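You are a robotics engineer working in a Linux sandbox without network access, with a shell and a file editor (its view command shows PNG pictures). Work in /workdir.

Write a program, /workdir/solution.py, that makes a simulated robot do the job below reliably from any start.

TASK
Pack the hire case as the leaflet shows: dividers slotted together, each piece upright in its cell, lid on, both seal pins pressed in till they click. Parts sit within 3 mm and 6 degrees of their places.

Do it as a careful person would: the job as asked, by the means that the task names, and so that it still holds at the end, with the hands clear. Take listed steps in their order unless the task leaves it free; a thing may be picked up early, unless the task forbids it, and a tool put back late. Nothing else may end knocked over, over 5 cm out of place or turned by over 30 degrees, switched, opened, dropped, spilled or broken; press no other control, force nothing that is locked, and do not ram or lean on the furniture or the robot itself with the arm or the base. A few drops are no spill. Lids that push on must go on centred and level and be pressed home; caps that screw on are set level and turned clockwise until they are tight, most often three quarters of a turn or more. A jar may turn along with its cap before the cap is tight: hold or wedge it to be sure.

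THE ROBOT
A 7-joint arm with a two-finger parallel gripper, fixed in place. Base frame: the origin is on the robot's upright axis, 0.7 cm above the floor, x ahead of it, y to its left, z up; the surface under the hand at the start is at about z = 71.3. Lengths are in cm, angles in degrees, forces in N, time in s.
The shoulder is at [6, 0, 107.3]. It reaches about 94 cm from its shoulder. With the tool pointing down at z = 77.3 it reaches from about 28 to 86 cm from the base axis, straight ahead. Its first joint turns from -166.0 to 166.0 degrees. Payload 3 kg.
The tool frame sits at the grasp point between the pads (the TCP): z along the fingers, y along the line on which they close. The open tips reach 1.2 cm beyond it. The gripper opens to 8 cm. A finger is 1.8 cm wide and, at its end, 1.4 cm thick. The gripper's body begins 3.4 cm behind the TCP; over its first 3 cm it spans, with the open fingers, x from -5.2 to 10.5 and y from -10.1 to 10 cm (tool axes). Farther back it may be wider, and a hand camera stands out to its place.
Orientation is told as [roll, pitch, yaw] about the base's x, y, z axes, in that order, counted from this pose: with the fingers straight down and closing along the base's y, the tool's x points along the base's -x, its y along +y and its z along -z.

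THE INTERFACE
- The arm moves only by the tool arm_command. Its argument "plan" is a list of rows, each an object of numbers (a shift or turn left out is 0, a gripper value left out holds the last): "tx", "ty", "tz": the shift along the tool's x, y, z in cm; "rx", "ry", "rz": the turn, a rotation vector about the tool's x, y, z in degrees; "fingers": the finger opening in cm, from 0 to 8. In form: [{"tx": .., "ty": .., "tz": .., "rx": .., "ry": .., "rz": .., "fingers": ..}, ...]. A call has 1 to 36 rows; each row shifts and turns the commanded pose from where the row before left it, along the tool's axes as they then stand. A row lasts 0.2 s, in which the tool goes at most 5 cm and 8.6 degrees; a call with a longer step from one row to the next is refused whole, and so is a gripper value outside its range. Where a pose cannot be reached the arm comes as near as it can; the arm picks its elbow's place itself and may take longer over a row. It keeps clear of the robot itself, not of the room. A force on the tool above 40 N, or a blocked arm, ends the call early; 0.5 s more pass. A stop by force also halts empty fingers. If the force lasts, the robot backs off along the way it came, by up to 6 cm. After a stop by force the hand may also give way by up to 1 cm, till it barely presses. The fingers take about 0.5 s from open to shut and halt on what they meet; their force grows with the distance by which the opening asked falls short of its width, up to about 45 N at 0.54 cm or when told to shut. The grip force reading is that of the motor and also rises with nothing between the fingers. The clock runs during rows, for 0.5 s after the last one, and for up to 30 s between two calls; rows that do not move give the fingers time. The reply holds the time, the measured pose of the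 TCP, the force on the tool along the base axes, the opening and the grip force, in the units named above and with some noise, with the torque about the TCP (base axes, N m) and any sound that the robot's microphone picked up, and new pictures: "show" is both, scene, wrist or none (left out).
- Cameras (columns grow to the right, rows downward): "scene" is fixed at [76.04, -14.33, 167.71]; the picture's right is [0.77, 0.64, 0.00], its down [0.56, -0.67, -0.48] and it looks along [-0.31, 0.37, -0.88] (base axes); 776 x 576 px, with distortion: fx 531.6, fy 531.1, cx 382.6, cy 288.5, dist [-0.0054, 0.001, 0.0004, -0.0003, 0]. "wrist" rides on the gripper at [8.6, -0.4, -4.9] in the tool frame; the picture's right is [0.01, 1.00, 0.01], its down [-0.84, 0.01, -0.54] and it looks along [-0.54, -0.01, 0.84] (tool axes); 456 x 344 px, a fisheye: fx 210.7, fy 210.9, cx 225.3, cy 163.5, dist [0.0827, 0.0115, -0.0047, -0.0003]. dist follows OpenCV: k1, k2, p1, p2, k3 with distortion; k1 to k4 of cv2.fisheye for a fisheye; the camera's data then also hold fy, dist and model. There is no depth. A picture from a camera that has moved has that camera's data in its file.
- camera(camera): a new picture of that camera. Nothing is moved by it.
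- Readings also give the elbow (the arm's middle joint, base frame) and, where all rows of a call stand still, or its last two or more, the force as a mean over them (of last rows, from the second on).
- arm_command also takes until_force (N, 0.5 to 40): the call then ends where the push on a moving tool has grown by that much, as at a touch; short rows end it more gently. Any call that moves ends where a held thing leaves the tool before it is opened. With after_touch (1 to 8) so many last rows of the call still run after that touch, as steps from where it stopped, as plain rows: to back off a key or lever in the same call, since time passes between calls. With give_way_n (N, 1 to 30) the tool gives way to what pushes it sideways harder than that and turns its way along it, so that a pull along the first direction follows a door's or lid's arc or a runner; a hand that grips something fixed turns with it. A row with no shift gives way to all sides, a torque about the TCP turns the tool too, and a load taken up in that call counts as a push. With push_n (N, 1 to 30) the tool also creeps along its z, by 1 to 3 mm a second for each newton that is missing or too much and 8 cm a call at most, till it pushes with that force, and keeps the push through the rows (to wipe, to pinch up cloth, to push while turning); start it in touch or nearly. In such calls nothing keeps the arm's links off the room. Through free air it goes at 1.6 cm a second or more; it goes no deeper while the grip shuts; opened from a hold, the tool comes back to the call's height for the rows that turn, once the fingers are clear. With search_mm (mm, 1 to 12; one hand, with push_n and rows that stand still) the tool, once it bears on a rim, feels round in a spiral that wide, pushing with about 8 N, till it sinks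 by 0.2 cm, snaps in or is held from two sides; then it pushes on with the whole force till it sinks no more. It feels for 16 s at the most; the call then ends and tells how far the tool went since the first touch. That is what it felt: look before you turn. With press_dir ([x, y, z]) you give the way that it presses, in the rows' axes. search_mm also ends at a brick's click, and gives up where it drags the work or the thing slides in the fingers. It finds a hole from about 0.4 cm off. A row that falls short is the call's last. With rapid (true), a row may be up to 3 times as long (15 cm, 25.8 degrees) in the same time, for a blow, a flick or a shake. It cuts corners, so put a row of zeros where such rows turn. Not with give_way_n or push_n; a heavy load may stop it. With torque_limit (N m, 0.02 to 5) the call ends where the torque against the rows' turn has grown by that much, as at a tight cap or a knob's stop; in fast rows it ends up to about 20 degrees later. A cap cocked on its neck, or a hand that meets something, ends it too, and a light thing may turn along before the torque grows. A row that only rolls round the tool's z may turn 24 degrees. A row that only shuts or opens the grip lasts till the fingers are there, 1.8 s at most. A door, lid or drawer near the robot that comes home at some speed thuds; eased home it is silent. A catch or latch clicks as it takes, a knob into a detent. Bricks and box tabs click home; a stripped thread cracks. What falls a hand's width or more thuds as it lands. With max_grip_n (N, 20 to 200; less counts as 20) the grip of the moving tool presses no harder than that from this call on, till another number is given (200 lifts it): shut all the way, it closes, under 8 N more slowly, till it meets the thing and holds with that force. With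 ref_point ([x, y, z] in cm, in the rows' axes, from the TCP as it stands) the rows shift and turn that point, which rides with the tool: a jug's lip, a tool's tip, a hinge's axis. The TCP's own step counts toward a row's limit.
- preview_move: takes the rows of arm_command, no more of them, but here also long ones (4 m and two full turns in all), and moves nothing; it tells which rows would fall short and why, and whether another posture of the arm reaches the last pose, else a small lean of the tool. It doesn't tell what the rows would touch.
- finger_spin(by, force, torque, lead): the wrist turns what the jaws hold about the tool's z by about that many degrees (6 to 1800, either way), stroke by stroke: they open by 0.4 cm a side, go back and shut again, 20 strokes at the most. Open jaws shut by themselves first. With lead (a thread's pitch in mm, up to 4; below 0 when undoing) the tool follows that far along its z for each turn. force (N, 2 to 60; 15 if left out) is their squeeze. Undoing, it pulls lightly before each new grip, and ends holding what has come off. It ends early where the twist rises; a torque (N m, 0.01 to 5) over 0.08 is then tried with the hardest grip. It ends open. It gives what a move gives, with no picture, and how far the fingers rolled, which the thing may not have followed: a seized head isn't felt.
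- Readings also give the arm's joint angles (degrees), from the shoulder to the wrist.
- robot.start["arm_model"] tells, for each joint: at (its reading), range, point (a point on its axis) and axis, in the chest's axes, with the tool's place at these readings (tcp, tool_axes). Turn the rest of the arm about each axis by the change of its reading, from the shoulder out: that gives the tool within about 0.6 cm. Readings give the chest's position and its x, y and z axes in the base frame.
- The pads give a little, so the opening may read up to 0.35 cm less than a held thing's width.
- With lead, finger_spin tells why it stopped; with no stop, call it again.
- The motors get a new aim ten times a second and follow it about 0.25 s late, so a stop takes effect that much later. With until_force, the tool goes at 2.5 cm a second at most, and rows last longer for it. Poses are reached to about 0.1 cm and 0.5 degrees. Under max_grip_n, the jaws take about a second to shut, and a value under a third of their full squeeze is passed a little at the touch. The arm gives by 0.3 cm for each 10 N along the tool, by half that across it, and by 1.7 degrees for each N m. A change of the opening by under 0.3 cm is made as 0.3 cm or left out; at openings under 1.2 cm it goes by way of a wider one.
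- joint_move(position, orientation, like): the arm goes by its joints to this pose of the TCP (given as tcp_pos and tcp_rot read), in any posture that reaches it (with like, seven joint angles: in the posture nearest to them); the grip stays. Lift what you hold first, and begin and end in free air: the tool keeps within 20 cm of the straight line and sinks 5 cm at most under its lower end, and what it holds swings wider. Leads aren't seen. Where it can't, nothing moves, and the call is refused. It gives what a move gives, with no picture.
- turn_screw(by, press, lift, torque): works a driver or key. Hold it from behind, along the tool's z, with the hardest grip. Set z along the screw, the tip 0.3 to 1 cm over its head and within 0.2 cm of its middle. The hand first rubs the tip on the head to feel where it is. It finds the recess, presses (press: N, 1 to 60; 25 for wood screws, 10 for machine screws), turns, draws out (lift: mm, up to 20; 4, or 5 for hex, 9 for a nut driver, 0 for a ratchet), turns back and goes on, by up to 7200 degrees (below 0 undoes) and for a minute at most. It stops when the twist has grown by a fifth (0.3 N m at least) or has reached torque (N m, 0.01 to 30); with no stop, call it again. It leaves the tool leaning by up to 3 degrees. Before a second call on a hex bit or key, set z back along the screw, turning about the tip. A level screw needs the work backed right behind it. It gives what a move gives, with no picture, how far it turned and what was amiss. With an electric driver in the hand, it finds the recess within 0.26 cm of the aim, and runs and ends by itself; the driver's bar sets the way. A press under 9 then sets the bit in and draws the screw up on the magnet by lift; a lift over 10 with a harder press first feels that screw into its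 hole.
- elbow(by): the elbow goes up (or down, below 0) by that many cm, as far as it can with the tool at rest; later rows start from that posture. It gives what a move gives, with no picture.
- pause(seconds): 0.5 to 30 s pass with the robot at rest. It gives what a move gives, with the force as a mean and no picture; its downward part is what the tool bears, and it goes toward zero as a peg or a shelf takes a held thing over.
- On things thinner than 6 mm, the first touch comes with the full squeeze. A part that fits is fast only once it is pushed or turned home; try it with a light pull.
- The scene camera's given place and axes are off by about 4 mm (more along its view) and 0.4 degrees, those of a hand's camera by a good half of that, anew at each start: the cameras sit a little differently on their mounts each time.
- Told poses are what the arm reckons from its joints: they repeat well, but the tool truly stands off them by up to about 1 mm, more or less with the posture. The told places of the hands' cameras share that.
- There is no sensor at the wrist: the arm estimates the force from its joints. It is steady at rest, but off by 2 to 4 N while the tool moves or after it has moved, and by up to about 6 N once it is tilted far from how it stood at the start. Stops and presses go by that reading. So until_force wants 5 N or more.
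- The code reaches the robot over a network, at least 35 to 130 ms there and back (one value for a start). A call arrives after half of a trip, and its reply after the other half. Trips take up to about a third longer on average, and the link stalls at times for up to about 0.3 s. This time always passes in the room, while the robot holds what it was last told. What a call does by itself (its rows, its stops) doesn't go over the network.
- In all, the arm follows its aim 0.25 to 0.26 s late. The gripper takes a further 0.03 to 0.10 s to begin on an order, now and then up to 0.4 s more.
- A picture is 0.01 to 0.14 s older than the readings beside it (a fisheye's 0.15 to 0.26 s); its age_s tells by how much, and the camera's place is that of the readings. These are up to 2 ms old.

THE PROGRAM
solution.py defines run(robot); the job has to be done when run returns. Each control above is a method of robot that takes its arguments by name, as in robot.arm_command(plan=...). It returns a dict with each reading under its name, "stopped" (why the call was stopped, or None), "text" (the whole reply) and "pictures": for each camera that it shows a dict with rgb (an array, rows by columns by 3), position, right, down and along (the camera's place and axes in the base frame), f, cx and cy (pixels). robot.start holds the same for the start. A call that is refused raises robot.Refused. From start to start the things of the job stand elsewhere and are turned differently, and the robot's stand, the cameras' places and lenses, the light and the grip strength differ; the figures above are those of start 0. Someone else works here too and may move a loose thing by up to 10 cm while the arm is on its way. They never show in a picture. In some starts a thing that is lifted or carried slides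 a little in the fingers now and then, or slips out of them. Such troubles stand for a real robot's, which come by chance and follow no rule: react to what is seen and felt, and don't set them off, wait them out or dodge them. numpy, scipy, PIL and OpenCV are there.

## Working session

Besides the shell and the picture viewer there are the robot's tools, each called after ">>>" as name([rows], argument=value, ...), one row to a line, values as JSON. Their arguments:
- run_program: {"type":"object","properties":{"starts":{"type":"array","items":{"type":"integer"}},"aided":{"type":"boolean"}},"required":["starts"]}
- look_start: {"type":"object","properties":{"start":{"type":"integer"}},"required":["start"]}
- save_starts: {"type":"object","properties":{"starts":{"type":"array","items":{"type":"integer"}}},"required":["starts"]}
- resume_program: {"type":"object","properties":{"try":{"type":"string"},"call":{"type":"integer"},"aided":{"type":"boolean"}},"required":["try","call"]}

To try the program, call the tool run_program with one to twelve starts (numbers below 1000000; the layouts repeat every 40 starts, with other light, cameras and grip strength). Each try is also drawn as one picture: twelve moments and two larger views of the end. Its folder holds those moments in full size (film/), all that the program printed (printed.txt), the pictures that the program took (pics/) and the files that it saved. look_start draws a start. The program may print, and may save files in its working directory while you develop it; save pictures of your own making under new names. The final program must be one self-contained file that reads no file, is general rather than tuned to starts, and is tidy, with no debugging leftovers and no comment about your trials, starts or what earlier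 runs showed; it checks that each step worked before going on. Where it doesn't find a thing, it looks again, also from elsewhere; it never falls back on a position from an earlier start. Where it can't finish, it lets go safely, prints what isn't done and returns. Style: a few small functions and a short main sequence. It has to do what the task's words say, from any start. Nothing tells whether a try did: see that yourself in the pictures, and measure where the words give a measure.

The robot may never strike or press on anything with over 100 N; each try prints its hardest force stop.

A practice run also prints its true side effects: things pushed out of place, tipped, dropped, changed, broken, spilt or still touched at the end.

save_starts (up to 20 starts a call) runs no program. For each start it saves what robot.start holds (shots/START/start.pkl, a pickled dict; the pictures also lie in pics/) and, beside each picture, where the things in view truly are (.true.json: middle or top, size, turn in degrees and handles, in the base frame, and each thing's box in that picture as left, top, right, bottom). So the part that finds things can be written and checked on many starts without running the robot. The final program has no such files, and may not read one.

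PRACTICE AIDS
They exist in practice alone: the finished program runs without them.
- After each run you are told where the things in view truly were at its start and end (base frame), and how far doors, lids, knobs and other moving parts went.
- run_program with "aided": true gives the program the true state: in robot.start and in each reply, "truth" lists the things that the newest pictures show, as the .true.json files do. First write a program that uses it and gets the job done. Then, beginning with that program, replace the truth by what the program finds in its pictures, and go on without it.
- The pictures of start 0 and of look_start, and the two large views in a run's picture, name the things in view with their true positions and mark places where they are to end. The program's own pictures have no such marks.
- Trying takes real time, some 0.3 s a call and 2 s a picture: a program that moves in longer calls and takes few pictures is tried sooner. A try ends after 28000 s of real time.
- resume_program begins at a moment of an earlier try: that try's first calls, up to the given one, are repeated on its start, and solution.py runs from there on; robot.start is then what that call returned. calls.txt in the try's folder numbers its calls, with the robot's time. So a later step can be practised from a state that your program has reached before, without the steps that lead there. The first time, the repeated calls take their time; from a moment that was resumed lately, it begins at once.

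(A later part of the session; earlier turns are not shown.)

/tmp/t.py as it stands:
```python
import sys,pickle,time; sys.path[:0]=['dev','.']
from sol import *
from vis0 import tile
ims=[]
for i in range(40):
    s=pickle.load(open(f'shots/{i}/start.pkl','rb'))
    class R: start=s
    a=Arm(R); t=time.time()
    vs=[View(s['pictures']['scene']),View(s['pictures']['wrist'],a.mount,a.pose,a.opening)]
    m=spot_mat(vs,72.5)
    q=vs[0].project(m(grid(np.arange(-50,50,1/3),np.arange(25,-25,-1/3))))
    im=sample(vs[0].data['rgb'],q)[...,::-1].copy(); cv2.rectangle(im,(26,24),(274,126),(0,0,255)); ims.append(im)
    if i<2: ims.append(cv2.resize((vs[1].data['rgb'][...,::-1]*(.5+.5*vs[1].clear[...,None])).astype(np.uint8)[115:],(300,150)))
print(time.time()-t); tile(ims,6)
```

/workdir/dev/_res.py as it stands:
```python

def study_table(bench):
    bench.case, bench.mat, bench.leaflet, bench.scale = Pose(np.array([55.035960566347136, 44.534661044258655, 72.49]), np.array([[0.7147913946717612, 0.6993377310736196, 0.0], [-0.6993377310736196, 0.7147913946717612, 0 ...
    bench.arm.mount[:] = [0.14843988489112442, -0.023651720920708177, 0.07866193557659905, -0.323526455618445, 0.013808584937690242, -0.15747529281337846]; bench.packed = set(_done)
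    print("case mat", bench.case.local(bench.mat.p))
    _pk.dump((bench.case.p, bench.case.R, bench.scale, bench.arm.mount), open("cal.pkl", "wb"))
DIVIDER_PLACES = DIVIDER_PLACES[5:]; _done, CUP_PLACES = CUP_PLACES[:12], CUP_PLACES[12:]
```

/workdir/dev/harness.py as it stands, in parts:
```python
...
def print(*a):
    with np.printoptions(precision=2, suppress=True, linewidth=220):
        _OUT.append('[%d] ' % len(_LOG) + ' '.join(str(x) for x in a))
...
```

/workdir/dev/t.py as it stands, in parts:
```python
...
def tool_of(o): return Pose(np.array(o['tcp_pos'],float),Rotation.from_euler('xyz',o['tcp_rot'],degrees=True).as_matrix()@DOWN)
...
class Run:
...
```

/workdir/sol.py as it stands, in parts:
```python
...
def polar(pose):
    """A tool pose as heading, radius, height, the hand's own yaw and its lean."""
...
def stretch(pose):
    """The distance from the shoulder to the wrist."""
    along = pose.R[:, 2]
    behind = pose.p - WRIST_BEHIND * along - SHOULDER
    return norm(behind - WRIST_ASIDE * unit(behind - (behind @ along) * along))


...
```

```bash
cd /workdir; cat src/j_pins.py src/z_main.py src/i_lid.py
```

```text
# ---------------------------------------------------------------- step 5: the pins

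TAB_TOP = LUG[2] + TAB_THICKNESS
PIN_SPOTS = ((-8, -17), (14, -17), (-30, -17), (-8, 10), (16, 8), (36, 6), (36, -17), (-30, 6))


def slant_grasp(pin, scale, slack=3.0):
    """The grasp of a lying pin with the hand leaning over its head, so that it can be stood on its tip."""
    return Grasp(pin, side_grip(0.6, 1.1, 0, 50), 2 * scale * HEAD_RADIUS, slack, 0, pin)


def moving_grasps(pin, scale):
    """Grasps of a lying pin, at its head from all sides or across its shank, centred on what is between the pads."""
    points = pin(np.vstack(pin_solids(scale) + [ring(SHANK_RADIUS, z, 8) for z in np.arange(-2, 0, 0.3)]))
    holds = [(0.6, aside, 2) for aside in range(0, 360, 15)] + [(-1.3, aside, 4) for aside in (0, 180)]
    for (along, aside, penalty), pitch in product(holds, range(-24, 45, 4)):
        spot, yaw = pin([0, 0, along]), heading(pin.R[:, 2]) + aside
        x, y, _ = Pose(spot, turn(yaw * Z)).local(points).T
        low, high = np.percentile(y[np.abs(x) < FINGER_WIDTH / 2 + 0.2], [0, 100])
        middle = spot + (low + high) / 2 * towards(yaw + 90)
        pose = Pose(middle + min(0.5 + abs(pitch) / 150, 0.7) * Z, hand(yaw, pitch))
        cost = penalty + abs(wrap(aside, 90)) / 20 + abs(wrap(aside, 180)) / 60 + abs(pitch) / 20
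        for slack, rise in ((1.6, 0), (0.8, 0), (1.6, 0.45)):
            yield Grasp(pin, pin.inverse() @ pose.shifted(rise * Z), high - low, slack, cost + 4 * rise, pin)


def tipping_grasps(pin, scale):
    """Grasps of a pin that stands on its head. Their frame lies flat once the pin is sure to fall on its side."""
    tilted = Pose(0.45 * X, turn(-20 * Y))
    holds = [(side_grip(0.3, -0.1, 0, -45), HEAD_RADIUS, 2), (side_grip(0.2, -2.3, 180, 76), SHANK_RADIUS, 3)]
    for yaw, (grip, radius, cost) in product(range(0, 360, 15), holds):
        frame = pin.nudged([0, 0, 0, 0, 0, yaw]) @ tilted.inverse()
        yield Grasp(frame, tilted @ grip, 2 * scale * radius, 1.6, cost, pin)


def pin_grasps(bench, pin):
    if lean(pin) > 150:
        return list(tipping_grasps(pin, bench.scale))
    lies_flat = abs(lean(pin) - 90) < 2 and not -1.2 < past_mat(pin.p, bench.mat, bench.scale) < 4.5
    slanting = [slant_grasp(pin, bench.scale, slack) for slack in (3.0, 1.6) if lies_flat]
    return slanting + list(moving_grasps(pin, bench.scale))


def examine_pin(bench, head):
    """The pose of the pin whose head is near the point, from two close views, or None."""
    views = [bench.look_at(head, 18, yaw, 14) for yaw in (-20, 100)]
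    spots = red_spots(views, head + grid(*[np.arange(-4, 4, 0.2)] * 2))
    if not len(spots):
        return None
    head = min(spots, key=lambda spot: norm(spot - head))
    fit = fit_pin(views, bench.ground(head), abs(past_mat(head, bench.mat, bench.scale)) < 3, bench.scale)
    print("pin", bench.case.local(fit.pose.p), round(wrap(heading(fit.pose.R[:, 2]) - bench.case.yaw)), round(lean(fit.pose)), round(fit.support, 2))  #D
    return fit.pose if fit.support > 0.58 else None


def pin_hints(bench):
    """Red spots on the table, first where pins were last, and on top of the lid."""
    around = grid(*[np.arange(-17, 17, 0.25)] * 2)
    for spot in [pin.p for pin in bench.pins] + [bench.at(x, y, 1).p for x, y in PIN_SPOTS]:
        spots = red_spots([bench.look_at(spot, 26)], spot + around)
        x, y, z = bench.case.local(spots).T
        yield from spots[(outside(x, y, bench.scale * LUG) > 0.5) | (z > RIM[2])][:4]
    if bench.lid:
        top = bench.lid([0, 0, bench.scale * LID[2] + 1])
        spots = red_spots([bench.look_at(top, 26)], top + around)
        yield from spots[outside(*bench.lid.local(spots).T[:2], bench.scale * LID) < 0][:4]


def survey_pins(bench, count):
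    """Looks round until it has found that many loose pins."""
    pins = []
    for head in pin_hints(bench):
        if all(norm(head - pin.p) > 2.5 for pin in pins) and (pin := examine_pin(bench, head)):
            pins.append(pin)
        if len(pins) == count:
            break
    bench.pins = pins


def pick_pin(bench, grasp):
    """Closes on a pin after a look whether it is still there."""
    pin = grasp.thing
    view = bench.look_from(within_reach(grasp.pose.shifted(8 * Z)), fingers=grasp.opening)
    fit = refine([view], pin, pin_model(bench.scale), (0.3, 0.3) if lean(pin) > 150 else (0, 0.3, 0.3, 5), (5, 3, 2))
    print("  grasp", grasp.grip.p, polar(grasp.pose).round(), round(grasp.width, 1), grasp.slack, round(grasp.cost, 1), "relook", pin.local(fit.pose.p), round(fit.support, 2))  #D
    if fit.support < 0.4:
        raise Trouble("the pin has moved")
    bench.take(replace(grasp, frame=fit.pose @ pin.inverse() @ grasp.frame))
    bench.pins = [other for other in bench.pins if other is not pin]
    bench.draw_in(SHANK_LENGTH)


def secure_pins(bench):
    """Moves the pins that a jolt may roll off the mat's edge, and those that the packed case would shut off."""
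    level = lying(bench.scale * Z, 0)
    for pin in list(bench.pins):
        if abs(past_mat(pin([0, 0, 0.5]), bench.mat, bench.scale)) < 0.7 or bench.case.local(pin.p)[1] > RIM[1]:
            if not bench.lid:
                survey_store(bench)
            with suppress(Trouble):
                pick_pin(bench, bench.choose(moving_grasps(pin, bench.scale), 0.6, -0.5))
                bench.pins.append(bench.put_aside([slant_grasp(level, bench.scale), replace(bench.held, frame=level)]))
            bench.let_go()


def take_pin(bench, count):
    """Gets one of that many pins into the slanting hand, first laying it elsewhere where there is no room for that."""
    for _ in range(5):
        survey_pins(bench, count)
        if not bench.pins:
            raise Trouble("no loose pin is to be seen")
        grasp = bench.choose([grasp for pin in bench.pins for grasp in pin_grasps(bench, pin)], 0.6, -0.5)
        pick_pin(bench, grasp)
        if grasp.cost == 0:
            return bench.lift()
        laid = bench.put_aside([slant_grasp(lying(bench.scale * Z, 0), bench.scale)])
        bench.pins, count = [laid], 1
    raise Trouble("the pin doesn't stay where it is laid")


def track_lid(bench):
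    """Updates the closed case's pose where its lid shows that it has moved."""
    place = bench.at(0, 0, LEDGE[2])
    views = [bench.look_at(bench.case([0, 0, 6]), distance, yaw) for distance, yaw in ((22, 90), (26, 0))]
    guesses = [place, find_lid(views, place.p, bench.scale).pose]
    fit = best_fit(views, guesses, lid_model(bench.scale), LID_DOUBT, (5, 3, 2))
    print("  lid at", place.local(fit.pose.p), round(wrap(fit.pose.yaw - place.yaw, 180), 2), round(fit.support, 2))  #D
    if fit.support < 0.45:
        raise Trouble("the closed case isn't to be seen")
    shift, yaw = flat(place.local(fit.pose.p)), wrap(fit.pose.yaw - place.yaw, 180)
    if norm(shift) > 0.16 or abs(yaw) > 0.6:
        bench.case, bench.lid = bench.case.nudged([*shift, 0, 0, yaw]), fit.pose


def bring_pin(bench, side):
    """Stands a pin in the hole of a tab, with the hand leaning away from the case."""
    track_lid(bench)
    take_pin(bench, 2 if side < 0 else 1)
    seats = [(bench.at(side * HOLE_X, 0, TAB_TOP + 1, 90 - 90 * side + by), abs(by) / 30) for by in range(-60, 61, 15)]
    put = bench.choose([replace(bench.held, frame=seat, slack=0, cost=cost) for seat, cost in seats], 0.3)
    bench.go(put.pose.shifted(8 * Z))
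    if not bench.seat(put.frame, 0.45):
        raise Trouble("the pin doesn't go into its hole")
    bench.release(2)


def straighten_pin(bench, pin, seat):
    """Takes a cocked pin by its head, eases it and brings the head over the hole."""
    grip = min((Pose(HEAD_HEIGHT * 0.8 * Z, hand(yaw)) for yaw in (0, 180)), key=lambda grip: strain(pin @ grip))
    grasp = Grasp(pin, grip, 2 * bench.scale * HEAD_RADIUS, 2.0)
    bench.go(grasp.pose.shifted(5 * Z), fingers=grasp.opening)
    bench.take(grasp)
    bench.arm.feel(bench.arm.aim.shifted(flat(seat.p - pin.p) + 0.3 * Z), 12, 0.15)
    bench.arm.sink(1.0, 12, 0.15)
    print("  straightened", seat.local(bench.load().p), bench.arm.reply.get("heard"))  #D
    bench.release(grasp.slack)


def pin_is_in(bench, side):
    """Looks whether a pin stands in the tab, and presses it home."""
    for jammed in (False, True, True):
        seat = bench.at(side * HOLE_X, 0, TAB_TOP, 90 - 90 * side)
        views = [bench.look_along(seat.nudged([0, 0, 0, 0, 0, 180 - aside * side]), 16, 25)
                 for aside in (20, -50)[:1 + jammed]]
        guesses = [seat.shifted(z * Z) for z in (0, 0.7, 1.4)]
        fit = best_fit(views, guesses, head_model(bench.scale), (0.2, 0.2, 0.4), (5, 3, 2))
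        print("  seen", seat.local(fit.pose.p), round(fit.support, 2))  #D
        if fit.support < 0.5:
            return False
        if jammed:
            straighten_pin(bench, fit.pose, seat)
        left, sound = bench.press(seat.shifted(bench.scale * HEAD_HEIGHT * Z), max(seat.local(fit.pose.p)[2], 0.8), 30)
        if "snap" in sound or "click" in sound or left < 0.15:
            return left > -0.6
        track_lid(bench)
    raise Trouble("the pin doesn't click home")


def seal_case(bench):
    for side in (-1, 1):
        persist(bench, bring_pin, pin_is_in, side)


# ---------------------------------------------------------------- the job

def persist(bench, bring, is_in, *place, tries=14):
    """Brings a part to its place until it is seen to be there. After trouble, it looks at everything afresh."""
    trouble = None
    for _ in range(tries):
        try:
            if trouble:
                bench.let_go()
            else:
                bring(bench, *place)
            if is_in(bench, *place):
                return bench.tried.clear()
            trouble = None
        except Trouble as error:
            print("TROUBLE", error)  #D
            trouble = bench.last_trouble = error
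        bench.cups = []
    raise Trouble(bench.last_trouble)


def withdraw(bench):
    """Leaves the hand empty and clear of the work. What it can't put back, it sets down where it is."""
    for attempt in range(5):
        with suppress(Trouble):
            if attempt > 1 and bench.held and bench.arm.sink(bench.load().p[2] - bench.mat.p[2] + 2, 8, 0.5):
                bench.release()
            bench.let_go()
            return bench.go(bench.above(bench.arm.aim, 25))


def run(robot):
    bench = Bench(robot)
    steps = {"finding the parts": study_table, "dividers": pack_dividers, "pieces": pack_cups,
             "lid": close_case, "seal pins": seal_case}
    try:
        for name, step in list(steps.items()):
            step(bench)
            del steps[name]
        print("The case is packed and sealed.")
    except Exception as trouble:
        print(_tb.format_exc()) if not isinstance(trouble, Trouble) else 0  #D
        print(f"Stopped because {trouble}. Not done: {', '.join(steps)}.")
    if bench.mat:
        withdraw(bench)


# ---------------------------------------------------------------- step 4: the lid

LID_DOUBT = (0.3, 0.3, 0.3, 2, 2, 1)


def lid_grasps(lid, scale):
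    """Grasps of the handle by its sides or, less good, by its ends."""
    for yaw, pitch in product((0, 90, 180, 270), (0, 12, -12, 24, 36)):
        grip = Pose((scale * HANDLE[2] + TIP - PAD_DEPTH) * Z, hand(yaw, pitch))
        by_ends = yaw in (90, 270)
        yield Grasp(lid, grip, 2 * scale * HANDLE[0 if by_ends else 1], 2.4, abs(pitch) / 12 + 4 * by_ends)


def take_lid(bench):
    """Lifts the lid by its handle, first drawing its tab out from under the case's ledge."""
    arm, scale = bench.arm, bench.scale
    views = locate_lid(bench)
    grasp = bench.choose(lid_grasps(bench.lid, scale), 0.3)
    views.append(bench.look_from(bench.above(grasp.pose, 15), fingers=8))
    fit = refine(views, bench.lid, lid_model(scale), (0.3, 0.3, 0.1, 0.5, 0.5, 1), (3, 2))
    if refine(views[-1:], fit.pose, lid_model(scale), (0.1, 0.1), (2,)).support < 0.4:
        raise Trouble("the lid has moved")
    bench.go(bench.above(grasp.pose, 11), fingers=grasp.opening)
    bench.take(replace(grasp, frame=fit.pose))
    away = 3 * unit(flat(fit.pose.p - bench.case.p)) * (bench.case.local(fit.pose.p)[2] < 1)
    bench.lid = bench.held.frame = fit.pose.shifted(away)
    for step in (0.8 * Z, away + 0.2 * Z, 4 * Z):
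        arm.feel(within_reach(arm.aim.shifted(step)), 10)
    bench.go(bench.above(arm.aim, 20))


def bring_lid(bench):
    bench.track_case([bench.look_at(bench.case([0, 0, 4]), 22, yaw) for yaw in (-80, 80)])
    take_lid(bench)
    places = [bench.at(0, 0, LEDGE[2], yaw) for yaw in (0, 180)]
    place = min(places, key=lambda at: abs(wrap(at.yaw - bench.load().yaw)) / 90 + strain(at @ bench.held.grip))
    bench.go((place @ bench.held.grip).shifted(7 * Z), lowest=20)
    if not bench.seat(place, 0.7):
        bench.let_go()
        centre_cups(bench)
        raise Trouble("the lid doesn't go on")
    bench.release(2.4)


def lid_is_on(bench):
    place = bench.at(0, 0, LEDGE[2])
    views = [bench.look_at(bench.case([0, 0, 6]), 22, yaw) for yaw in (90, 0)]
    fit = refine(views, place, lid_model(bench.scale), LID_DOUBT, (5, 3, 2))
    print("  lid on", place.local(fit.pose.p), turn_vector(place.R.T @ fit.pose.R), round(fit.support, 2))  #D
    if fit.support > 0.55:
        bench.lid = fit.pose
    return fit.support > 0.55 and norm(fit.pose.p - place.p) < 0.5 and lean(fit.pose) < 1.8


def close_case(bench):
    persist(bench, bring_lid, lid_is_on)
```

```bash
cd /workdir; cat src/h_cups.py
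```

```text
# ---------------------------------------------------------------- step 3: the pieces

CUP_PLACES = ([(VOTIVE, x, 0) for x in (-9, -3, 3, 9)] + [(SHOT, x, y) for y in (6, -6) for x in (-3, 3)]
              + [(POT, x, y) for y in (6, -6) for x in (-9, 9)])
PLAIN = 0.39        # the support from which there is no doubt about a cup
TABLE_SPOTS = ((-30, -15), (-8, -17), (14, -17), (36, -17), (36, 6), (16, 8), (-8, 8))
OUTER_SPOTS = ((8, 17), (30, 19), (48, 18), (48, 0), (47, -19), (24, -7))


def examine_cup(bench, hint):
    """The cup that close views make of a doubtful one, or None. A lying one is looked at from both ends as well."""
    kind, scale, middle = hint.kind, bench.scale, bench.ground(hint.pose([0, 0, 3 * on_its_side(hint.pose)]))
    views = [bench.look_at(middle + 2 * Z, 21, yaw, 25) for yaw in (-60, 45, 150)]
    cups = [fit_standing(views, kind, Pose(middle), bench.mat, scale)]
    if kind is SHOT:
        other_way = fit_glass(views, lambda steps: reverse(cups[0].pose, kind, scale).shifted(flat(steps)), scale)
        cups.append(replace(other_way, support=other_way.support - 0.04))
    spots = middle + grid(*[np.arange(-3, 3, 0.3)] * 2)
    for lain in islice(tumbled_hints(views, kind, LYING, spots, scale), 1):
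        cups.append(fit_lying(views, kind, lain.pose, scale))
    for leant in islice(tumbled_hints(views, kind, LEANING, spots, scale), kind is not SHOT):
        fit = refine(views, leant.pose, cup_model(kind, scale), (0.5, 0.5, 0.5, 8, 8), (6, 4, 3, 2))
        cups += [Cup(kind, fit.pose, fit.support - 0.05)] * bool(20 < lean(fit.pose) < 70)
    print("  examined", kind.name, bench.case.local(middle)[:2], round(lean(hint.pose)), round(hint.support, 2), [(round(lean(c.pose)), round(wrap(heading(c.pose.R[:, 2]) - bench.case.yaw)), round(float(c.support), 2)) for c in cups])  #D
    cups = [cup for cup in cups if cup.support > (0.28 if is_upright(cup.pose) else 0.38)]
    cup = max(cups, key=lambda cup: cup.support, default=None)
    if cup and on_its_side(cup.pose):
        ends = [Pose(cup.pose([0, 0, 3]), turn((heading(cup.pose.R[:, 2]) + yaw) * Z)) for yaw in (0, 180)]
        cup = fit_lying(views + [bench.look_along(end, 21, 42) for end in ends], kind, cup.pose, scale)
        print("  ends", bench.case.local(cup.pose.p), round(lean(cup.pose)), round(wrap(heading(cup.pose.R[:, 2]) - bench.case.yaw)), round(float(cup.support), 2))  #D
        return cup if cup.support > 0.42 else None
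    return cup


def is_over_case(bench, cup):
    x, y, z = bench.case.local(cup.pose([0, 0, 3]))
    return outside(x, y, bench.scale * RIM) < 1 or z > RIM[2]


def is_on_table(bench, cup):
    """Neither in the case nor one of the leaflet's drawings."""
    along, _, before = bench.leaflet.local(cup.pose([0, 0, 3]))
    return not is_over_case(bench, cup) and (before > 1 or abs(along) > LEAFLET_SIZE[0] / 2)


def collect_cups(bench, views):
    """Lists the loose cups, with doubtful and lying ones while some are missing. Returns the kinds that fall short."""
    scale, short = bench.scale, []
    spots = bench.case(grid(np.arange(-40, 56, 0.4), np.arange(-27, 28, 0.4), -0.2))
    upright, bench.cups = find_cups(views, spots, bench.mat, scale), []
    for kind in KINDS:
        missing = 4 - sum(packed is kind for packed, _, _ in bench.packed)
        lain = islice(tumbled_hints(views, kind, LYING, spots, scale), 12)
        hints = chain([cup for cup in upright if cup.kind is kind], lain)
        others = [cup for cup in upright if cup.kind is not kind and cup.support > PLAIN]
        while missing and (cup := next(hints, None)):
            if is_on_table(bench, cup) and all(apart(cup.pose, other.pose) > 3.8 for other in others + bench.cups):
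                if cup.support > PLAIN and is_upright(cup.pose) or (cup := examine_cup(bench, cup)):
                    bench.cups.append(cup)
                    missing -= cup.support > PLAIN
        short += [kind] * bool(missing)
    print("cups", [(c.kind.name[:2], *bench.case.local(c.pose.p)[:2].round(1).tolist(), round(lean(c.pose)), round(float(c.support), 2)) for c in bench.cups])  #D
    return short


def cup_in_cell(bench, kind, x, y):
    """Looks into a cell. Returns the cup of this kind that stands there, or None."""
    view = bench.look_at(bench.at(x, y, kind.height).p, 17, polar(bench.arm.aim)[3], 0)
    bench.track_case([view])
    cell = bench.at(x, y, FLOOR)
    guesses = [cell @ Pose(step) for step in chain([0 * X], ring(0.45, 0, 6)[1:], ring(0.9, 0, 8)[1:])]
    fit = best_fit([view], guesses, mouth_model(kind, bench.scale), (0.3, 0.3), (4, 3, 2))
    rim = edge_pixels(view, fit.pose(bench.scale * edges_along(ring(CUP_RADIUS, kind.height - 0.06), 0.2)))
    print("  seen", cell.local(fit.pose.p)[:2], round(fit.support, 2), round(alignment(view, *rim).mean(), 2))  #D
    return Cup(kind, fit.pose) if fit.support + alignment(view, *rim).mean() > 1.1 else None


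def case_views(bench):
    return [bench.look_at(bench.case([0, 0, 5]), 25, yaw, 18) for yaw in (-60, 45, 150)]


def glass_on_top(bench, views):
    """The clear glass that has come to stand on the case or on a packed piece, or None."""
    def news(poses):
        now, then = (cup_scores(pictures, SHOT, poses, bench.scale) for pictures in (views, bench.without_glass))
        return now - then.clip(0) / 2

    spots = [grid(np.arange(-16, 16, 0.3), np.arange(-10, 10, 0.3), z) for z in PERCHES]
    spots = bench.case(bench.scale * np.reshape(spots, (-1, 3)))
    scores = news(Pose(spots))
    cup = fit_glass(views, lambda steps: Pose(spots[scores.argmax()] + flat(steps)), bench.scale)
    print("  on top", bench.case.local(cup.pose.p), round(scores.max(), 2), round(cup.support, 2))  #D
    return cup if scores.max() > 0.33 else None


def perched_cup(bench, kind):
    """Looks round the case. Returns the cup of this kind that leans in a cell or sits on top of it, or None."""
    views, likeness, least = case_views(bench), kind, 0.8
    if kind is SHOT:
        if cup := glass_on_top(bench, views):
            return cup
        views, likeness, least = list(map(with_blue_glass, views, bench.without_glass)), POT, 0.6
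    spots = bench.case(grid(np.arange(-16, 16, 0.4), np.arange(-9, 9, 0.4)))
    for hint in tumbled_hints(views, likeness, PERCHED, spots, bench.scale):
        if all(norm(hint.pose([0, 0, 3]) - bench.at(x, y, FLOOR + 3).p) > 4 for _, x, y in bench.packed):
            doubt = (0.5, 0.5, 0.5) if is_upright(hint.pose) else (0.5, 0.5, 0.5, 8, 8)
            fit = refine(views, hint.pose, cup_model(likeness, bench.scale), doubt, (6, 4, 3, 2))
            print("  perched", bench.case.local(fit.pose([0, 0, 3])), round(lean(fit.pose)), round(hint.support, 2), round(fit.support, 2))  #D
            return Cup(kind, fit.pose) if hint.support + fit.support > least else None
    return None


def search_case(bench, kind):
    """A cup of this kind that has fallen into or onto the case, or None."""
    cups = (cup_in_cell(bench, kind, *place[1:]) for place in CUP_PLACES if place not in bench.packed)
    return next(filter(None, cups), None) or perched_cup(bench, kind)


def survey_cups(bench):
    """Looks over the mat and, while cups are missing, round it and in the case."""
    views = []
    for spots in (TABLE_SPOTS, OUTER_SPOTS):
        views += [bench.look_at(bench.at(x, y).p, 27) for x, y in spots]
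        if not (short := collect_cups(bench, views)):
            return
    bench.cups += [cup for kind in short if (cup := search_case(bench, kind))]


def survey_table(bench):
    survey_cups(bench)
    survey_pins(bench, 2)


def side_grip(x, z, yaw, pitch):
    """The tool's pose in the frame of a round thing on its side; at yaw 0 the pitch leans the hand towards +z."""
    return Pose(np.array([x, 0, z]), lying(X, 0).R.T @ hand(yaw, pitch))


def standing_grasps(cup, scale):
    """Grasps of the part that stands out of the case. A leaning hand reaches farther, most when it stays short."""
    lowest = scale * (RIM[2] - FLOOR) + 0.25
    for pitch, short in [(pitch, 0) for pitch in (0, 15, -15, 28, -28, 40)] + [(44, 0.4), (48, 0.8), (54, 1.3)]:
        height = lowest + TIP * np.cos(np.radians(pitch)) + FINGER_WIDTH / 2 * np.sin(np.radians(abs(pitch)))
        height = max(height, scale * cup.kind.height + TIP - PAD_DEPTH)
        cost = abs(pitch) / 12 + 3 * short + DETOUR * (short > 1)
        for yaw, slack in product(range(0, 360, 15), (2.6, 1.0)):
            grip = Pose((height - short / 2) * Z + short * towards(yaw), hand(yaw, pitch))
            yield Grasp(cup.pose, grip, 2 * scale * CUP_RADIUS, slack, cost, cup)


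def lying_grasps(cup, scale, in_the_open):
    """Grasps of a lying cup. A hand that leans far over its mouth can stand it up; any other can only move it."""
    righting = [(0, 52, 6), (180, -30, 6.5), (180, -20, 7.5)] * int(in_the_open)
    moving = [(yaw, pitch, DETOUR + abs(pitch) / 20) for yaw, pitch in product((0, 180), (0, 20, -15, 40, 55))]
    for (yaw, pitch, cost), slack in product(righting + moving, (2.6, 1.0)):
        grip = side_grip(0.2, scale * cup.kind.height - 1.8, yaw, pitch)
        yield Grasp(cup.pose, grip, 2 * scale * (CUP_RADIUS - 0.1), slack, cost, cup)


def end_grasps(cup, scale):
    """Grasps of a lying cup by its foot and its rim, which get to one that has rolled away from the robot."""
    length = scale * cup.kind.height
    for yaw, pitch, short in product((90, 270), (0, 25, 40, 50), (1.8, 2.5)):
        grip = side_grip(0, length / 2, yaw, pitch) @ Pose(-short * Z)
        yield Grasp(cup.pose, grip, length, 1.6, DETOUR + 3 * short + pitch / 20, cup)


def leaning_grasps(cup, scale):
    """Grasps of a cup that leans in the case. The fingers get over its neighbours only close to its mouth."""
    holds = (0.2, 1.8, 0), (0.6, 0.9, 1), (0.9, 0.3, 4), (1.1, -0.1, 8)
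    for (up, back, cost), (yaw, pitch), slack in product(holds, ((0, 54), (180, -45), (180, -30)), (1.8, 1.0)):
        grip = side_grip(up, scale * cup.kind.height - back, yaw, pitch)
        yield Grasp(cup.pose, grip, 2 * scale * CUP_RADIUS, slack, cost, cup)


def laying_grasps(cup, scale):
    """Grasps of a cup that is upside down, by which it can be laid on its side."""
    for yaw, slack in product(range(0, 360, 15), (2.6, 1.0)):
        frame = cup.pose.nudged([0, 0, 0, 0, 0, yaw])
        yield Grasp(frame, side_grip(0.2, 2.0, 0, -30), 2 * scale * (CUP_RADIUS - 0.1), slack, DETOUR, cup)


def cup_grasps(bench, cup):
    """Which end of a lying cup is its foot is sure only where nothing hides that end."""
    if not on_its_side(cup.pose):
        return (standing_grasps if lean(cup.pose) < 90 else laying_grasps)(cup, bench.scale)
    if is_over_case(bench, cup):
        return leaning_grasps(cup, bench.scale)
    in_the_open = norm(bench.obstacles(but=cup) - cup.pose([0, 0, -1.5]) - 2 * Z).min() > 2
    return chain(lying_grasps(cup, bench.scale, in_the_open), end_grasps(cup, bench.scale))


def choose_cup(bench, kind):
    """The handiest grasp of a cup of this kind or, where there is no room for any, of the nearest other cup."""
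    if not any(cup.kind is kind for cup in bench.cups):
        survey_table(bench)
    wanted = [cup for cup in bench.cups if cup.kind is kind]
    wanted = [cup for cup in wanted if is_over_case(bench, cup)] or wanted
    if not wanted:
        raise Trouble(f"no {kind.name} is to be seen")
    with suppress(NoRoom):
        return bench.choose([grasp for cup in wanted for grasp in cup_grasps(bench, cup)], 1.2)
    others = {cup: min(apart(cup.pose, one.pose) for one in wanted) for cup in bench.cups if cup not in wanted}
    return bench.choose([replace(grasp, cost=grasp.cost + distance / 2)
                         for cup, distance in others.items() if distance < 16 for grasp in cup_grasps(bench, cup)], 1.2)


def pick_cup(bench, grasp):
    """Closes on a cup after a look whether it is still there, which one view can't tell of glass over the case."""
    kind, height = grasp.thing.kind, max(13, grasp.pose.p[2] + 7 - bench.mat.p[2])
    view = bench.look_from(bench.above(grasp.pose, height), fingers=grasp.opening)
    if kind is SHOT and is_over_case(bench, grasp.thing):
        fit = grasp.thing
    elif kind is SHOT and not on_its_side(grasp.frame):
        fit = fit_glass([view], lambda steps: grasp.frame.shifted(flat(steps)), bench.scale)
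    else:
        level = (0, 0.3, 0.3) if on_its_side(grasp.frame) else (0.3, 0.3)
        fit = refine([view], grasp.frame, cup_model(kind, bench.scale), level, (5, 3, 2))
    print(kind.name, bench.case.local(grasp.frame.p), round(lean(grasp.frame)), "grasp", polar(grasp.pose)[[1, 3, 4, 5]].round(), grasp.slack, "relook", (fit.pose.p - grasp.frame.p)[:2], round(fit.support, 2))  #D
    if fit.support < 0.22 or norm(fit.pose.p - grasp.frame.p) > 0.7:
        raise Trouble(f"the {kind.name} has moved")
    bench.case_stirred |= is_over_case(bench, grasp.thing)
    bench.take(replace(grasp, frame=fit.pose))
    if bench.arm.opening < grasp.width - 0.7:
        bench.release(grasp.slack)
        raise Trouble(f"the {kind.name} is held only by its edge")
    bench.cups.remove(grasp.thing)
    bench.draw_in(kind.height if on_its_side(grasp.frame) else CUP_RADIUS)


def take_cup(bench, kind):
    """Gets a cup of this kind into the hand, first standing it up or clearing the way where that is needed."""
    for _ in range(8):
        grasp = choose_cup(bench, kind)
        pick_cup(bench, grasp)
        upright, detour = is_upright(grasp.frame), grasp.cost >= DETOUR
        if grasp.thing.kind is kind and upright and not detour:
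            return bench.lift()
        attitude = LYING[0] if detour and not upright else Pose(0 * Z)
        place = bench.put_aside(list(islice(cup_grasps(bench, replace(grasp.thing, pose=attitude)), 0, 6, 2)))
        cup = examine_cup(bench, replace(grasp.thing, pose=place))
        bench.cups = bench.cups + [cup] if cup else []
    raise Trouble(f"no {kind.name} can be made to stand ready")


def diagonal(bench, grasp, foot):
    """The grasp, moved to a cup in a cell and turned so that the fingers come between its neighbours."""
    across = heading(grasp.grip.R[:, 1]) - bench.case.yaw
    frames = [Pose(foot + 0.5 * Z, turn((yaw - across) * Z)) for yaw in (45, 135, 225, 315)]
    best = bench.choose([replace(grasp, frame=frame, slack=1.2) for frame in frames], 1.0, -0.4)
    return replace(best, frame=Pose(foot, best.frame.R))


def bring_cup(bench, kind, x, y):
    take_cup(bench, kind)
    put = diagonal(bench, bench.held, bench.at(x, y, FLOOR).p)
    bench.go(bench.above(put.pose, 13), lowest=13)
    if bench.set_down(put.frame) > 2:
        raise Trouble(f"the {kind.name} doesn't go into its cell")
    bench.release()


def cup_is_in(bench, kind, x, y):
    """Looks into a cell and centres the cup that stands there."""
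    for tolerance in (0.14, 0.16, 0.19, 0.23, 0.28):
        if not (cup := cup_in_cell(bench, kind, x, y)):
            return False
        bench.packed.add((kind, x, y))
        middle = bench.at(x, y, FLOOR).p
        if norm(cup.pose.p - middle) < tolerance:
            return True
        grasp = diagonal(bench, next(cup_grasps(bench, cup)), cup.pose.p)
        bench.go(grasp.pose.shifted(4 * Z), fingers=grasp.opening)
        bench.take(grasp)
        bench.set_down(Pose(middle, grasp.frame.R))
        bench.release()
    raise Trouble(f"the {kind.name} doesn't stay in the middle of its cell")


def centre_cups(bench):
    for place in CUP_PLACES:
        with suppress(Trouble):
            cup_is_in(bench, *place)


def pack_cups(bench):
    survey_cups(bench)
    for place in CUP_PLACES:
        if place[0] is SHOT and not bench.without_glass:
            bench.without_glass = case_views(bench)
        persist(bench, bring_cup, cup_is_in, *place)
        secure_pins(bench)
    if bench.case_stirred:
        centre_cups(bench)
```

```bash
cd /workdir; cat dev/harness.py; cat dev/sub.py; cat dev/res.py; cat dev/res_pins.py; ls runs | tail -10; tail -n 45 runs/067_start178/out.txt | cut -c1-200
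```

```text
# ---- dev harness
import pickle as _pk, traceback as _tb, sys as _sys, time as _time, builtins as _b
_LOG = []; _OUT = []; LIMIT = globals().get("LIMIT", 1500)
def print(*a):
    with np.printoptions(precision=2, suppress=True, linewidth=220):
        _OUT.append('[%d] ' % len(_LOG) + ' '.join(str(x) for x in a))
def _slim(o):
    o = dict(o); o['pictures'] = {k: {a: b for a, b in p.items() if a != 'rgb'} for k, p in (o.get('pictures') or {}).items()}
    return o
class _Spy:
    def __init__(s, r):
        s._r = r; s.start = r.start; s.Refused = r.Refused; _LOG.append(('start', {}, _slim(r.start), ''))
    def __getattr__(s, name):
        def call(**kw):
            if len(_LOG) > LIMIT: raise RuntimeError("call limit")
            o = getattr(s._r, name)(**kw)
            st = [f.name for f in _tb.extract_stack()]; st = st[st.index('run') + 2:-1]
            _LOG.append((name, kw, _slim(o), '/'.join(st)))
            return o
        return call
_run = run
def run(robot):
    t0 = _time.process_time()
    try:
        _run(_Spy(robot))
    except Exception:
        _OUT.append(_tb.format_exc()); _b.print(_OUT[-1][-500:])
    finally:
        _OUT.append('cpu %.0f calls %d pics %d' % (_time.process_time() - t0, len(_LOG), sum(len(l[2]['pictures']) for l in _LOG)))
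        _pk.dump(_LOG, open('log.pkl', 'wb')); open('out.txt', 'w').write('\n'.join(_OUT) + '\n'); _b.print(_OUT[-1])
def sub(p,a,b,n=1):
    p='/workdir/src/'+p if '/' not in p else p
    s=open(p).read(); assert a in s,(p,a); open(p,'w').write(s.replace(a,b,n))
def cut(p,a,b,new):
    """replaces from a up to (not including) b; b None = the end"""
    p='/workdir/src/'+p; s=open(p).read(); i=s.index(a); j=len(s) if b is None else s.index(b,i+1); open(p,'w').write(s[:i]+new+s[j:])
# usage: res.py RUN ndividers_done ncups_done [lid_done]
exec(open('/workdir/dev/td.py').read())
r=Run(sys.argv[1]); nd,nc=int(sys.argv[2]),int(sys.argv[3]); mat=mat_of(r); leaf='None'
P=lambda q:'Pose(np.array(%r), np.array(%r))'%(q.p.tolist(),q.R.tolist())
if os.path.exists(r.path+'/cal2.pkl'):
    a=pickle.load(open(r.path+'/cal2.pkl','rb')); mat=Pose(*a[:2]); leaf=P(Pose(*a[2:]))
open('/workdir/dev/_res.py','w').write(f'''
def study_table(bench):
    bench.case, bench.mat, bench.leaflet, bench.scale = {P(r.case)}, {P(mat)}, {leaf}, {float(r.scale)}
    bench.arm.mount[:] = {r.mount.tolist()}; bench.packed = set(_done)
    print("case mat", bench.case.local(bench.mat.p))
    _pk.dump((bench.case.p, bench.case.R, bench.scale, bench.arm.mount), open("cal.pkl", "wb"))
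DIVIDER_PLACES = DIVIDER_PLACES[{nd}:]; _done, CUP_PLACES = CUP_PLACES[:{nc}], CUP_PLACES[{nc}:]
''')

def pack_dividers(bench): pass
def pack_cups(bench): pass
def close_case(bench): bench.lid = bench.at(0, 0, LEDGE[2])
def seal_case(bench):
    persist(bench, bring_pin, pin_is_in, 1)
066_start174
066_start175
067_start164
067_start176
067_start177
067_start178
067_start179
067_start180
067_start181
067_start182
[409] sauce pot [-13.35 -16.24   0.  ] 0 grasp [33. 45.  0. -0.] 2.6 relook [-0.05 -0.04] 0.98
[418]   down [-0.01 -0.   -0.01] [0.05 0.09 0.26] 4.12
[421]   seen [ 0.04 -0.02] 1.0 0.96
[424]   unwound [-15.2, -22.7, 12.5, 141.6, 5.3, 60.7, -4.6]
[425] sauce pot [ 20.04 -20.84  -0.16] 17 grasp [ 37.  43.  12. -12.] 2.6 relook [0.04 0.02] 0.83
[429]   drawn in [0.09 3.   0.6 ]
[437]   down [ 0.01  0.1  -0.13] [ 0.    0.14 -0.09] 4.42
[440]   seen [ 0.02 -0.16] 1.0 0.97
[448]   down [0.08 0.05 0.03] [ 0.1  -0.1  -0.12] 4.44
[451]   seen [0.02 0.04] 0.99 0.96
[455] lid [-28.3    2.6   -0.19] 0 1.3 0.89
[469]   down [-0.01 -0.07 -0.1 ] [ 0.    0.19 -0.03] 1.32
[473]   lid on [ 0.01  0.07 -0.08] [-0.6   0.03  0.09] 0.88
[475]   lid at [ 0.03  0.06 -0.07] 0.06 0.86
[478]   unwound [-15.0, -22.6, 12.3, 141.5, 5.4, 60.8, -4.5]
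[480] pin [ 12.87 -15.24   0.98] -152 90 1.0
[482] pin [ -1.91 -12.12   0.98] 170 90 0.98
[484]   grasp [ 0.55 -0.   -0.37] [-28.  38.  74.  58.   7.  -4.] 3.8 1.6 3.9 relook [0.   0.02 0.06] 1.0
[489]   aside [ 28.26 -15.01   0.98] [-44.  47.  74. -44.  -6.  -6.]
[494]   down [-0.01 -0.03  0.  ] [ 0.42 -0.    0.  ] 3.71
[500] pin [ 28.15 -14.99   0.98] 91 90 1.0
[502]   grasp [0.6 0.  1.1] [-43.  48.  74.  45. -35.  35.] 2.0 3.0 0 relook [ 0.   -0.06 -0.06] 1.0
[511]   down [ 0.02 -0.01  0.03] [ 0.08 -0.1   0.31] 1.95
[514]   seen [ 0.2 -0.   1.2] 1.0
[518]   pressed [-0.    0.   -0.08] snap
[521]   lid at [ 0.    0.02 -0.14] 0.28 0.8
[525]   unwound [-15.2, -22.7, 12.5, 141.7, 5.5, 60.6, -4.7]
[526] pin [ -1.91 -12.12   0.98] 170 90 0.97
[528]   grasp [ 0.63  0.22 -0.23] [ -5.  37.  74.  11.   4. -20.] 3.9 1.6 5.0 relook [ 0.    0.1  -0.02] 1.0
[530] TROUBLE a pose is out of reach
[532] TROUBLE stopped in row 1: the arm was blocked (arm near the robot's body); the commanded pose is now the measured one
[533] TROUBLE stopped in row 1: the arm was blocked (arm near the robot's body); the commanded pose is now the measured one
[534] TROUBLE stopped in row 1: the arm was blocked (arm near the robot's body); the commanded pose is now the measured one
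[535] TROUBLE stopped in row 1: the arm was blocked (arm near the robot's body); the commanded pose is now the measured one
[536] TROUBLE stopped in row 1: the arm was blocked (arm near the robot's body); the commanded pose is now the measured one
[537] TROUBLE stopped in row 1: the arm was blocked (arm near the robot's body); the commanded pose is now the measured one
[538] TROUBLE stopped in row 1: the arm was blocked (arm near the robot's body); the commanded pose is now the measured one
[539] TROUBLE stopped in row 1: the arm was blocked (arm near the robot's body); the commanded pose is now the measured one
[540] TROUBLE stopped in row 1: the arm was blocked (arm near the robot's body); the commanded pose is now the measured one
[541] TROUBLE stopped in row 1: the arm was blocked (arm near the robot's body); the commanded pose is now the measured one
[542] TROUBLE stopped in row 1: the arm was blocked (arm near the robot's body); the commanded pose is now the measured one
[543] TROUBLE stopped in row 1: the arm was blocked (arm near the robot's body); the commanded pose is now the measured one
[544] TROUBLE stopped in row 1: the arm was blocked (arm near the robot's body); the commanded pose is now the measured one
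[544] Stopped because stopped in row 1: the arm was blocked (arm near the robot's body); the commanded pose is now the measured one. Not done: seal pins.
cpu 65 calls 549 pics 167
```

```bash
cd /workdir; cat dev/offbench.py | head -60; sed -n 1,50p dev/td.py; grep -n "def fk" -A16 dev/t.py
```

```text
exec(open('/workdir/dev/td.py').read())
def offbench(r,packed=True,lid=True):
    b=Bench.__new__(Bench); c=pickle.load(open(r.path+'/cal2.pkl','rb'))
    b.scale,b.case,b.mat,b.leaflet=r.scale,r.case,Pose(c[0],c[1]),Pose(c[2],c[3])
    b.dividers,b.cups,b.pins,b.tried,b.held=[],[],[],[],None
    b.packed=set(CUP_PLACES) if packed else set(); b.lid=b.at(0,0,LEDGE[2]) if lid else None
    return b
def room(b,grasps,n=5):
    cloud=b.obstacles(); out=[]
    for g in grasps:
        if strain(g.pose)>3: continue
        tips=g.pose([[0,s*(g.opening+FINGER_THICKNESS)/2,TIP] for s in (1,-1)])
        f=gaps(g.pose,g.opening,cloud,max(b.ground(t,1.3)[2] for t in tips))
        out.append((min(f[:2].min()+.5,f[2]),f.round(2),polar(g.pose).round(),round(stretch(g.pose),1),round(wrist_gap(g.pose,cloud,0),1),g.grip.p.round(1),round(g.cost,1)))
    out.sort(key=lambda o:-o[0]); print(len(out),'in reach,',sum(o[0]>.05 for o in out),'with room')
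    for o in out[:n]: print('  ',*o[1:])
exec(open('/workdir/dev/t.py').read())
import re
def surveys(r):
    out=[]
    for i in r.idx:
        if 'survey_store' in r.L[i][3]:
            if out and i-out[-1][-1]<=3 and all('survey_store' in r.L[j][3] for j in range(out[-1][-1],i)) and len(out[-1])<7: out[-1].append(i)
            else: out.append([i])
    return [o for o in out if len(o) in (4,7)]
def mat_of(r):
    m=re.search(r'mat \[(.*?)\]',open(r.path+'/out.txt').read()); return r.case@Pose(np.array(m.group(1).split(),float))
def tr(r,i,name='divider',ulim=-15):
    T=[t for t in (r.L[i][2].get('truth') or []) if name in t['name'] and r.case.local(np.array(t['centre']))[0]<ulim]
    print(i,[(t['name'][:5],r.case.local(np.array(t['centre'])).round(2).tolist(),t.get('tilt')) for t in T])
def inhand(r,ids,name='divider'):
    for i in ids:
        o=r.L[i][2]
        if 'tcp_pos' not in o: continue
        T=[t for t in o.get('truth') or [] if name in t['name']]
        if T:
            t=min(T,key=lambda t:norm(np.subtract(t['centre'],o['tcp_pos']))); c=np.array(t['centre'])
            print(i,t['name'][:5],r.case.local(c).round(2),'yaw',round(wrap(t['yaw']-r.case.yaw,180),1),'tilt',t['tilt'],'tool',tool_of(o).local(c).round(2),np.round(np.subtract(t.get('foot_top_z',[0,0]),r.case.p[2]),1))
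96:def fk(r,angles):
97-    m=r.L[0][2]['arm_model']; ch=np.array(r.L[0][2]['chest position']); T=Pose(np.zeros(3)); pts=[];axs=[]
98-    for p,a,at,q in zip(m['point'],m['axis'],m['at'],angles):
99-        p=np.array(p); R=turn(np.array(a)*(q-at)); pts.append(T(p)+ch); axs.append(T.R@a); T=T@Pose(p-R@p,R)
100-    return np.array(pts+[T(m['tcp'])+ch]),np.array(axs)
101-def mark(r,word):
102-    import re
103-    m=re.search(r'\[(\d+)\] '+word,open(r.path+'/out.txt').read()); return int(m.group(1)) if m else None
104-def runs(g): return [Run(p[len('/workdir/runs/'):]) for p in sorted(glob.glob('/workdir/runs/'+g),key=lambda p:(p.split('/')[-1][:3],int(p.split('start')[-1].split('_')[0])))]
```

```bash
cd /workdir; cat > /tmp/q1.py <<'E'
exec(open('/workdir/dev/td.py').read())
r=Run('067_start178')
print(r.L[0][2]['arm_model']['range'])
for i in range(523,536):
    n,kw,o,st=r.L[i]
    if 'tcp_pos' not in o: print(i,n,o.get('text','')[:200]); continue
    t=tool_of(o)
    print(i,n,len(kw.get('plan',[])),st[-40:],polar(t).round(),round(stretch(t),1),o['joint angles'],o['elbow'],(o['stopped'] or '')[:40], 'OOR' if 'out of reach' in o['text'] else '')
print(r.L[529][2]['text'][:900])
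E
python3 /tmp/q1.py
```

```text
[[-164.0, 164.0], [-99.0, 99.0], [-164.0, 164.0], [6.0, 174.0], [-164.0, 164.0], [-33.0, 179.0], [-209.0, 119.0]]
523 arm_command 12 look_at/look_from/unwind/follow/_command [ -2.  42. 107.   0.   0.   0.] 39.1 [39.7, -28.6, -38.2, 141.0, -19.1, 63.4, 15.6] [2.01, -10.02, 138.1]  
524 joint_move 0 look_at/look_from/unwind/unwind/_command [ -2.  42. 107.   0.   0.  -0.] 39.0 [-15.2, -22.7, 12.5, 141.7, 5.5, 60.6, -4.7] [1.91, 3.0, 139.59]  
525 arm_command 20 pin/look_at/look_from/go/follow/_command [  2.  36.  83.  94. -14.  -1.] 27.1 [-9.5, 1.0, 11.1, 161.2, -41.2, 21.8, -55.9] [14.79, 0.21, 138.79]  
526 preview_move every row is in reach
527 arm_command 22 in/pick_pin/look_from/go/follow/_command [ -5.  37.  82.  12.   4. -20.] 23.3 [126.5, -15.2, -129.8, 169.8, 20.5, -20.6, -33.7] [19.11, -7.01, 136.39]  
528 arm_command 13 in/take/reach/lower/feel/follow/_command [ -5.  37.  76.  11.   4. -20.] 26.3 [143.4, -31.1, -148.9, 164.5, 17.7, -32.6, -34.3] [26.49, -9.89, 130.69]  
529 arm_command 7 in/take/reach/lower/feel/follow/_command [ -5.  37.  74.  11.   4. -19.] 27.4 [156.6, -32.1, -163.9, 163.2, 5.3, -33.2, -21.9] [28.49, -7.19, 129.9]  OOR
530 arm_command 6 l_case/persist/let_go/go/follow/_command [ -5.  37.  85.  10.   4. -19.] 22.6 [104.7, -2.1, -119.8, 170.4, -28.0, -10.7, 7.5] [14.3, -3.31, 138.69]  OOR
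531 arm_command 11 persist/let_go/go/unwind/follow/_command [ -5.  37.  85.  10.   4. -19.] 22.6 [104.7, -2.2, -119.8, 170.4, -28.1, -10.8, 7.5] [14.3, -3.31, 138.69] stopped in row 1: the arm was blocked (a 
532 arm_command 1 l_case/persist/let_go/go/follow/_command [ -5.  37.  85.  10.   4. -19.] 22.6 [104.5, -2.2, -119.7, 170.4, -28.3, -10.7, 7.6] [14.3, -3.31, 138.69] stopped in row 1: the arm was blocked (a 
533 arm_command 1 l_case/persist/let_go/go/follow/_command [ -5.  37.  85.  10.   4. -19.] 22.6 [104.4, -2.2, -119.6, 170.4, -28.4, -10.7, 7.7] [14.3, -3.31, 138.69] stopped in row 1: the arm was blocked (a 
534 arm_command 1 l_case/persist/let_go/go/follow/_command [ -5.  37.  85.  10.   4. -19.] 22.6 [104.3, -2.2, -119.5, 170.4, -28.5, -10.7, 7.8] [14.3, -3.31, 138.69] stopped in row 1: the arm was blocked (a 
535 arm_command 1 l_case/persist/let_go/go/follow/_command [ -5.  37.  85.  10.   4. -19.] 22.6 [104.2, -2.2, -119.5, 170.3, -28.6, -10.7, 7.8] [14.3, -3.31, 138.69] stopped in row 1: the arm was blocked (a 
clock: 1350.0
tcp_pos: [42.88, -3.11, 74.24]
tcp_rot: [0.0, -19.5, 5.8]
ft_force: [0.5, 0.0, 0.8]
wrist_torque: [0.07, -0.08, 0.27]
width: 5.5
grasp_force: 0.2
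joint angles: [156.6, -32.1, -163.9, 163.2, 5.3, -33.2, -21.9]
elbow: [28.49, -7.19, 129.9]
out of reach, approached as far as the arm can: row 7 (row 7: joint 3, 6 at its end (1 is at the shoulder); short by 0.5 cm and 1.0 degrees)
joints allow a turn about the tool's z of: [140.0, -180.0]
chest position: [0.02, 0.0, 107.3]
chest axes: [[1.0, 0.0, 0.0], [0.0, 1.0, 0.0], [0.0, 0.0, 1.0]]
```

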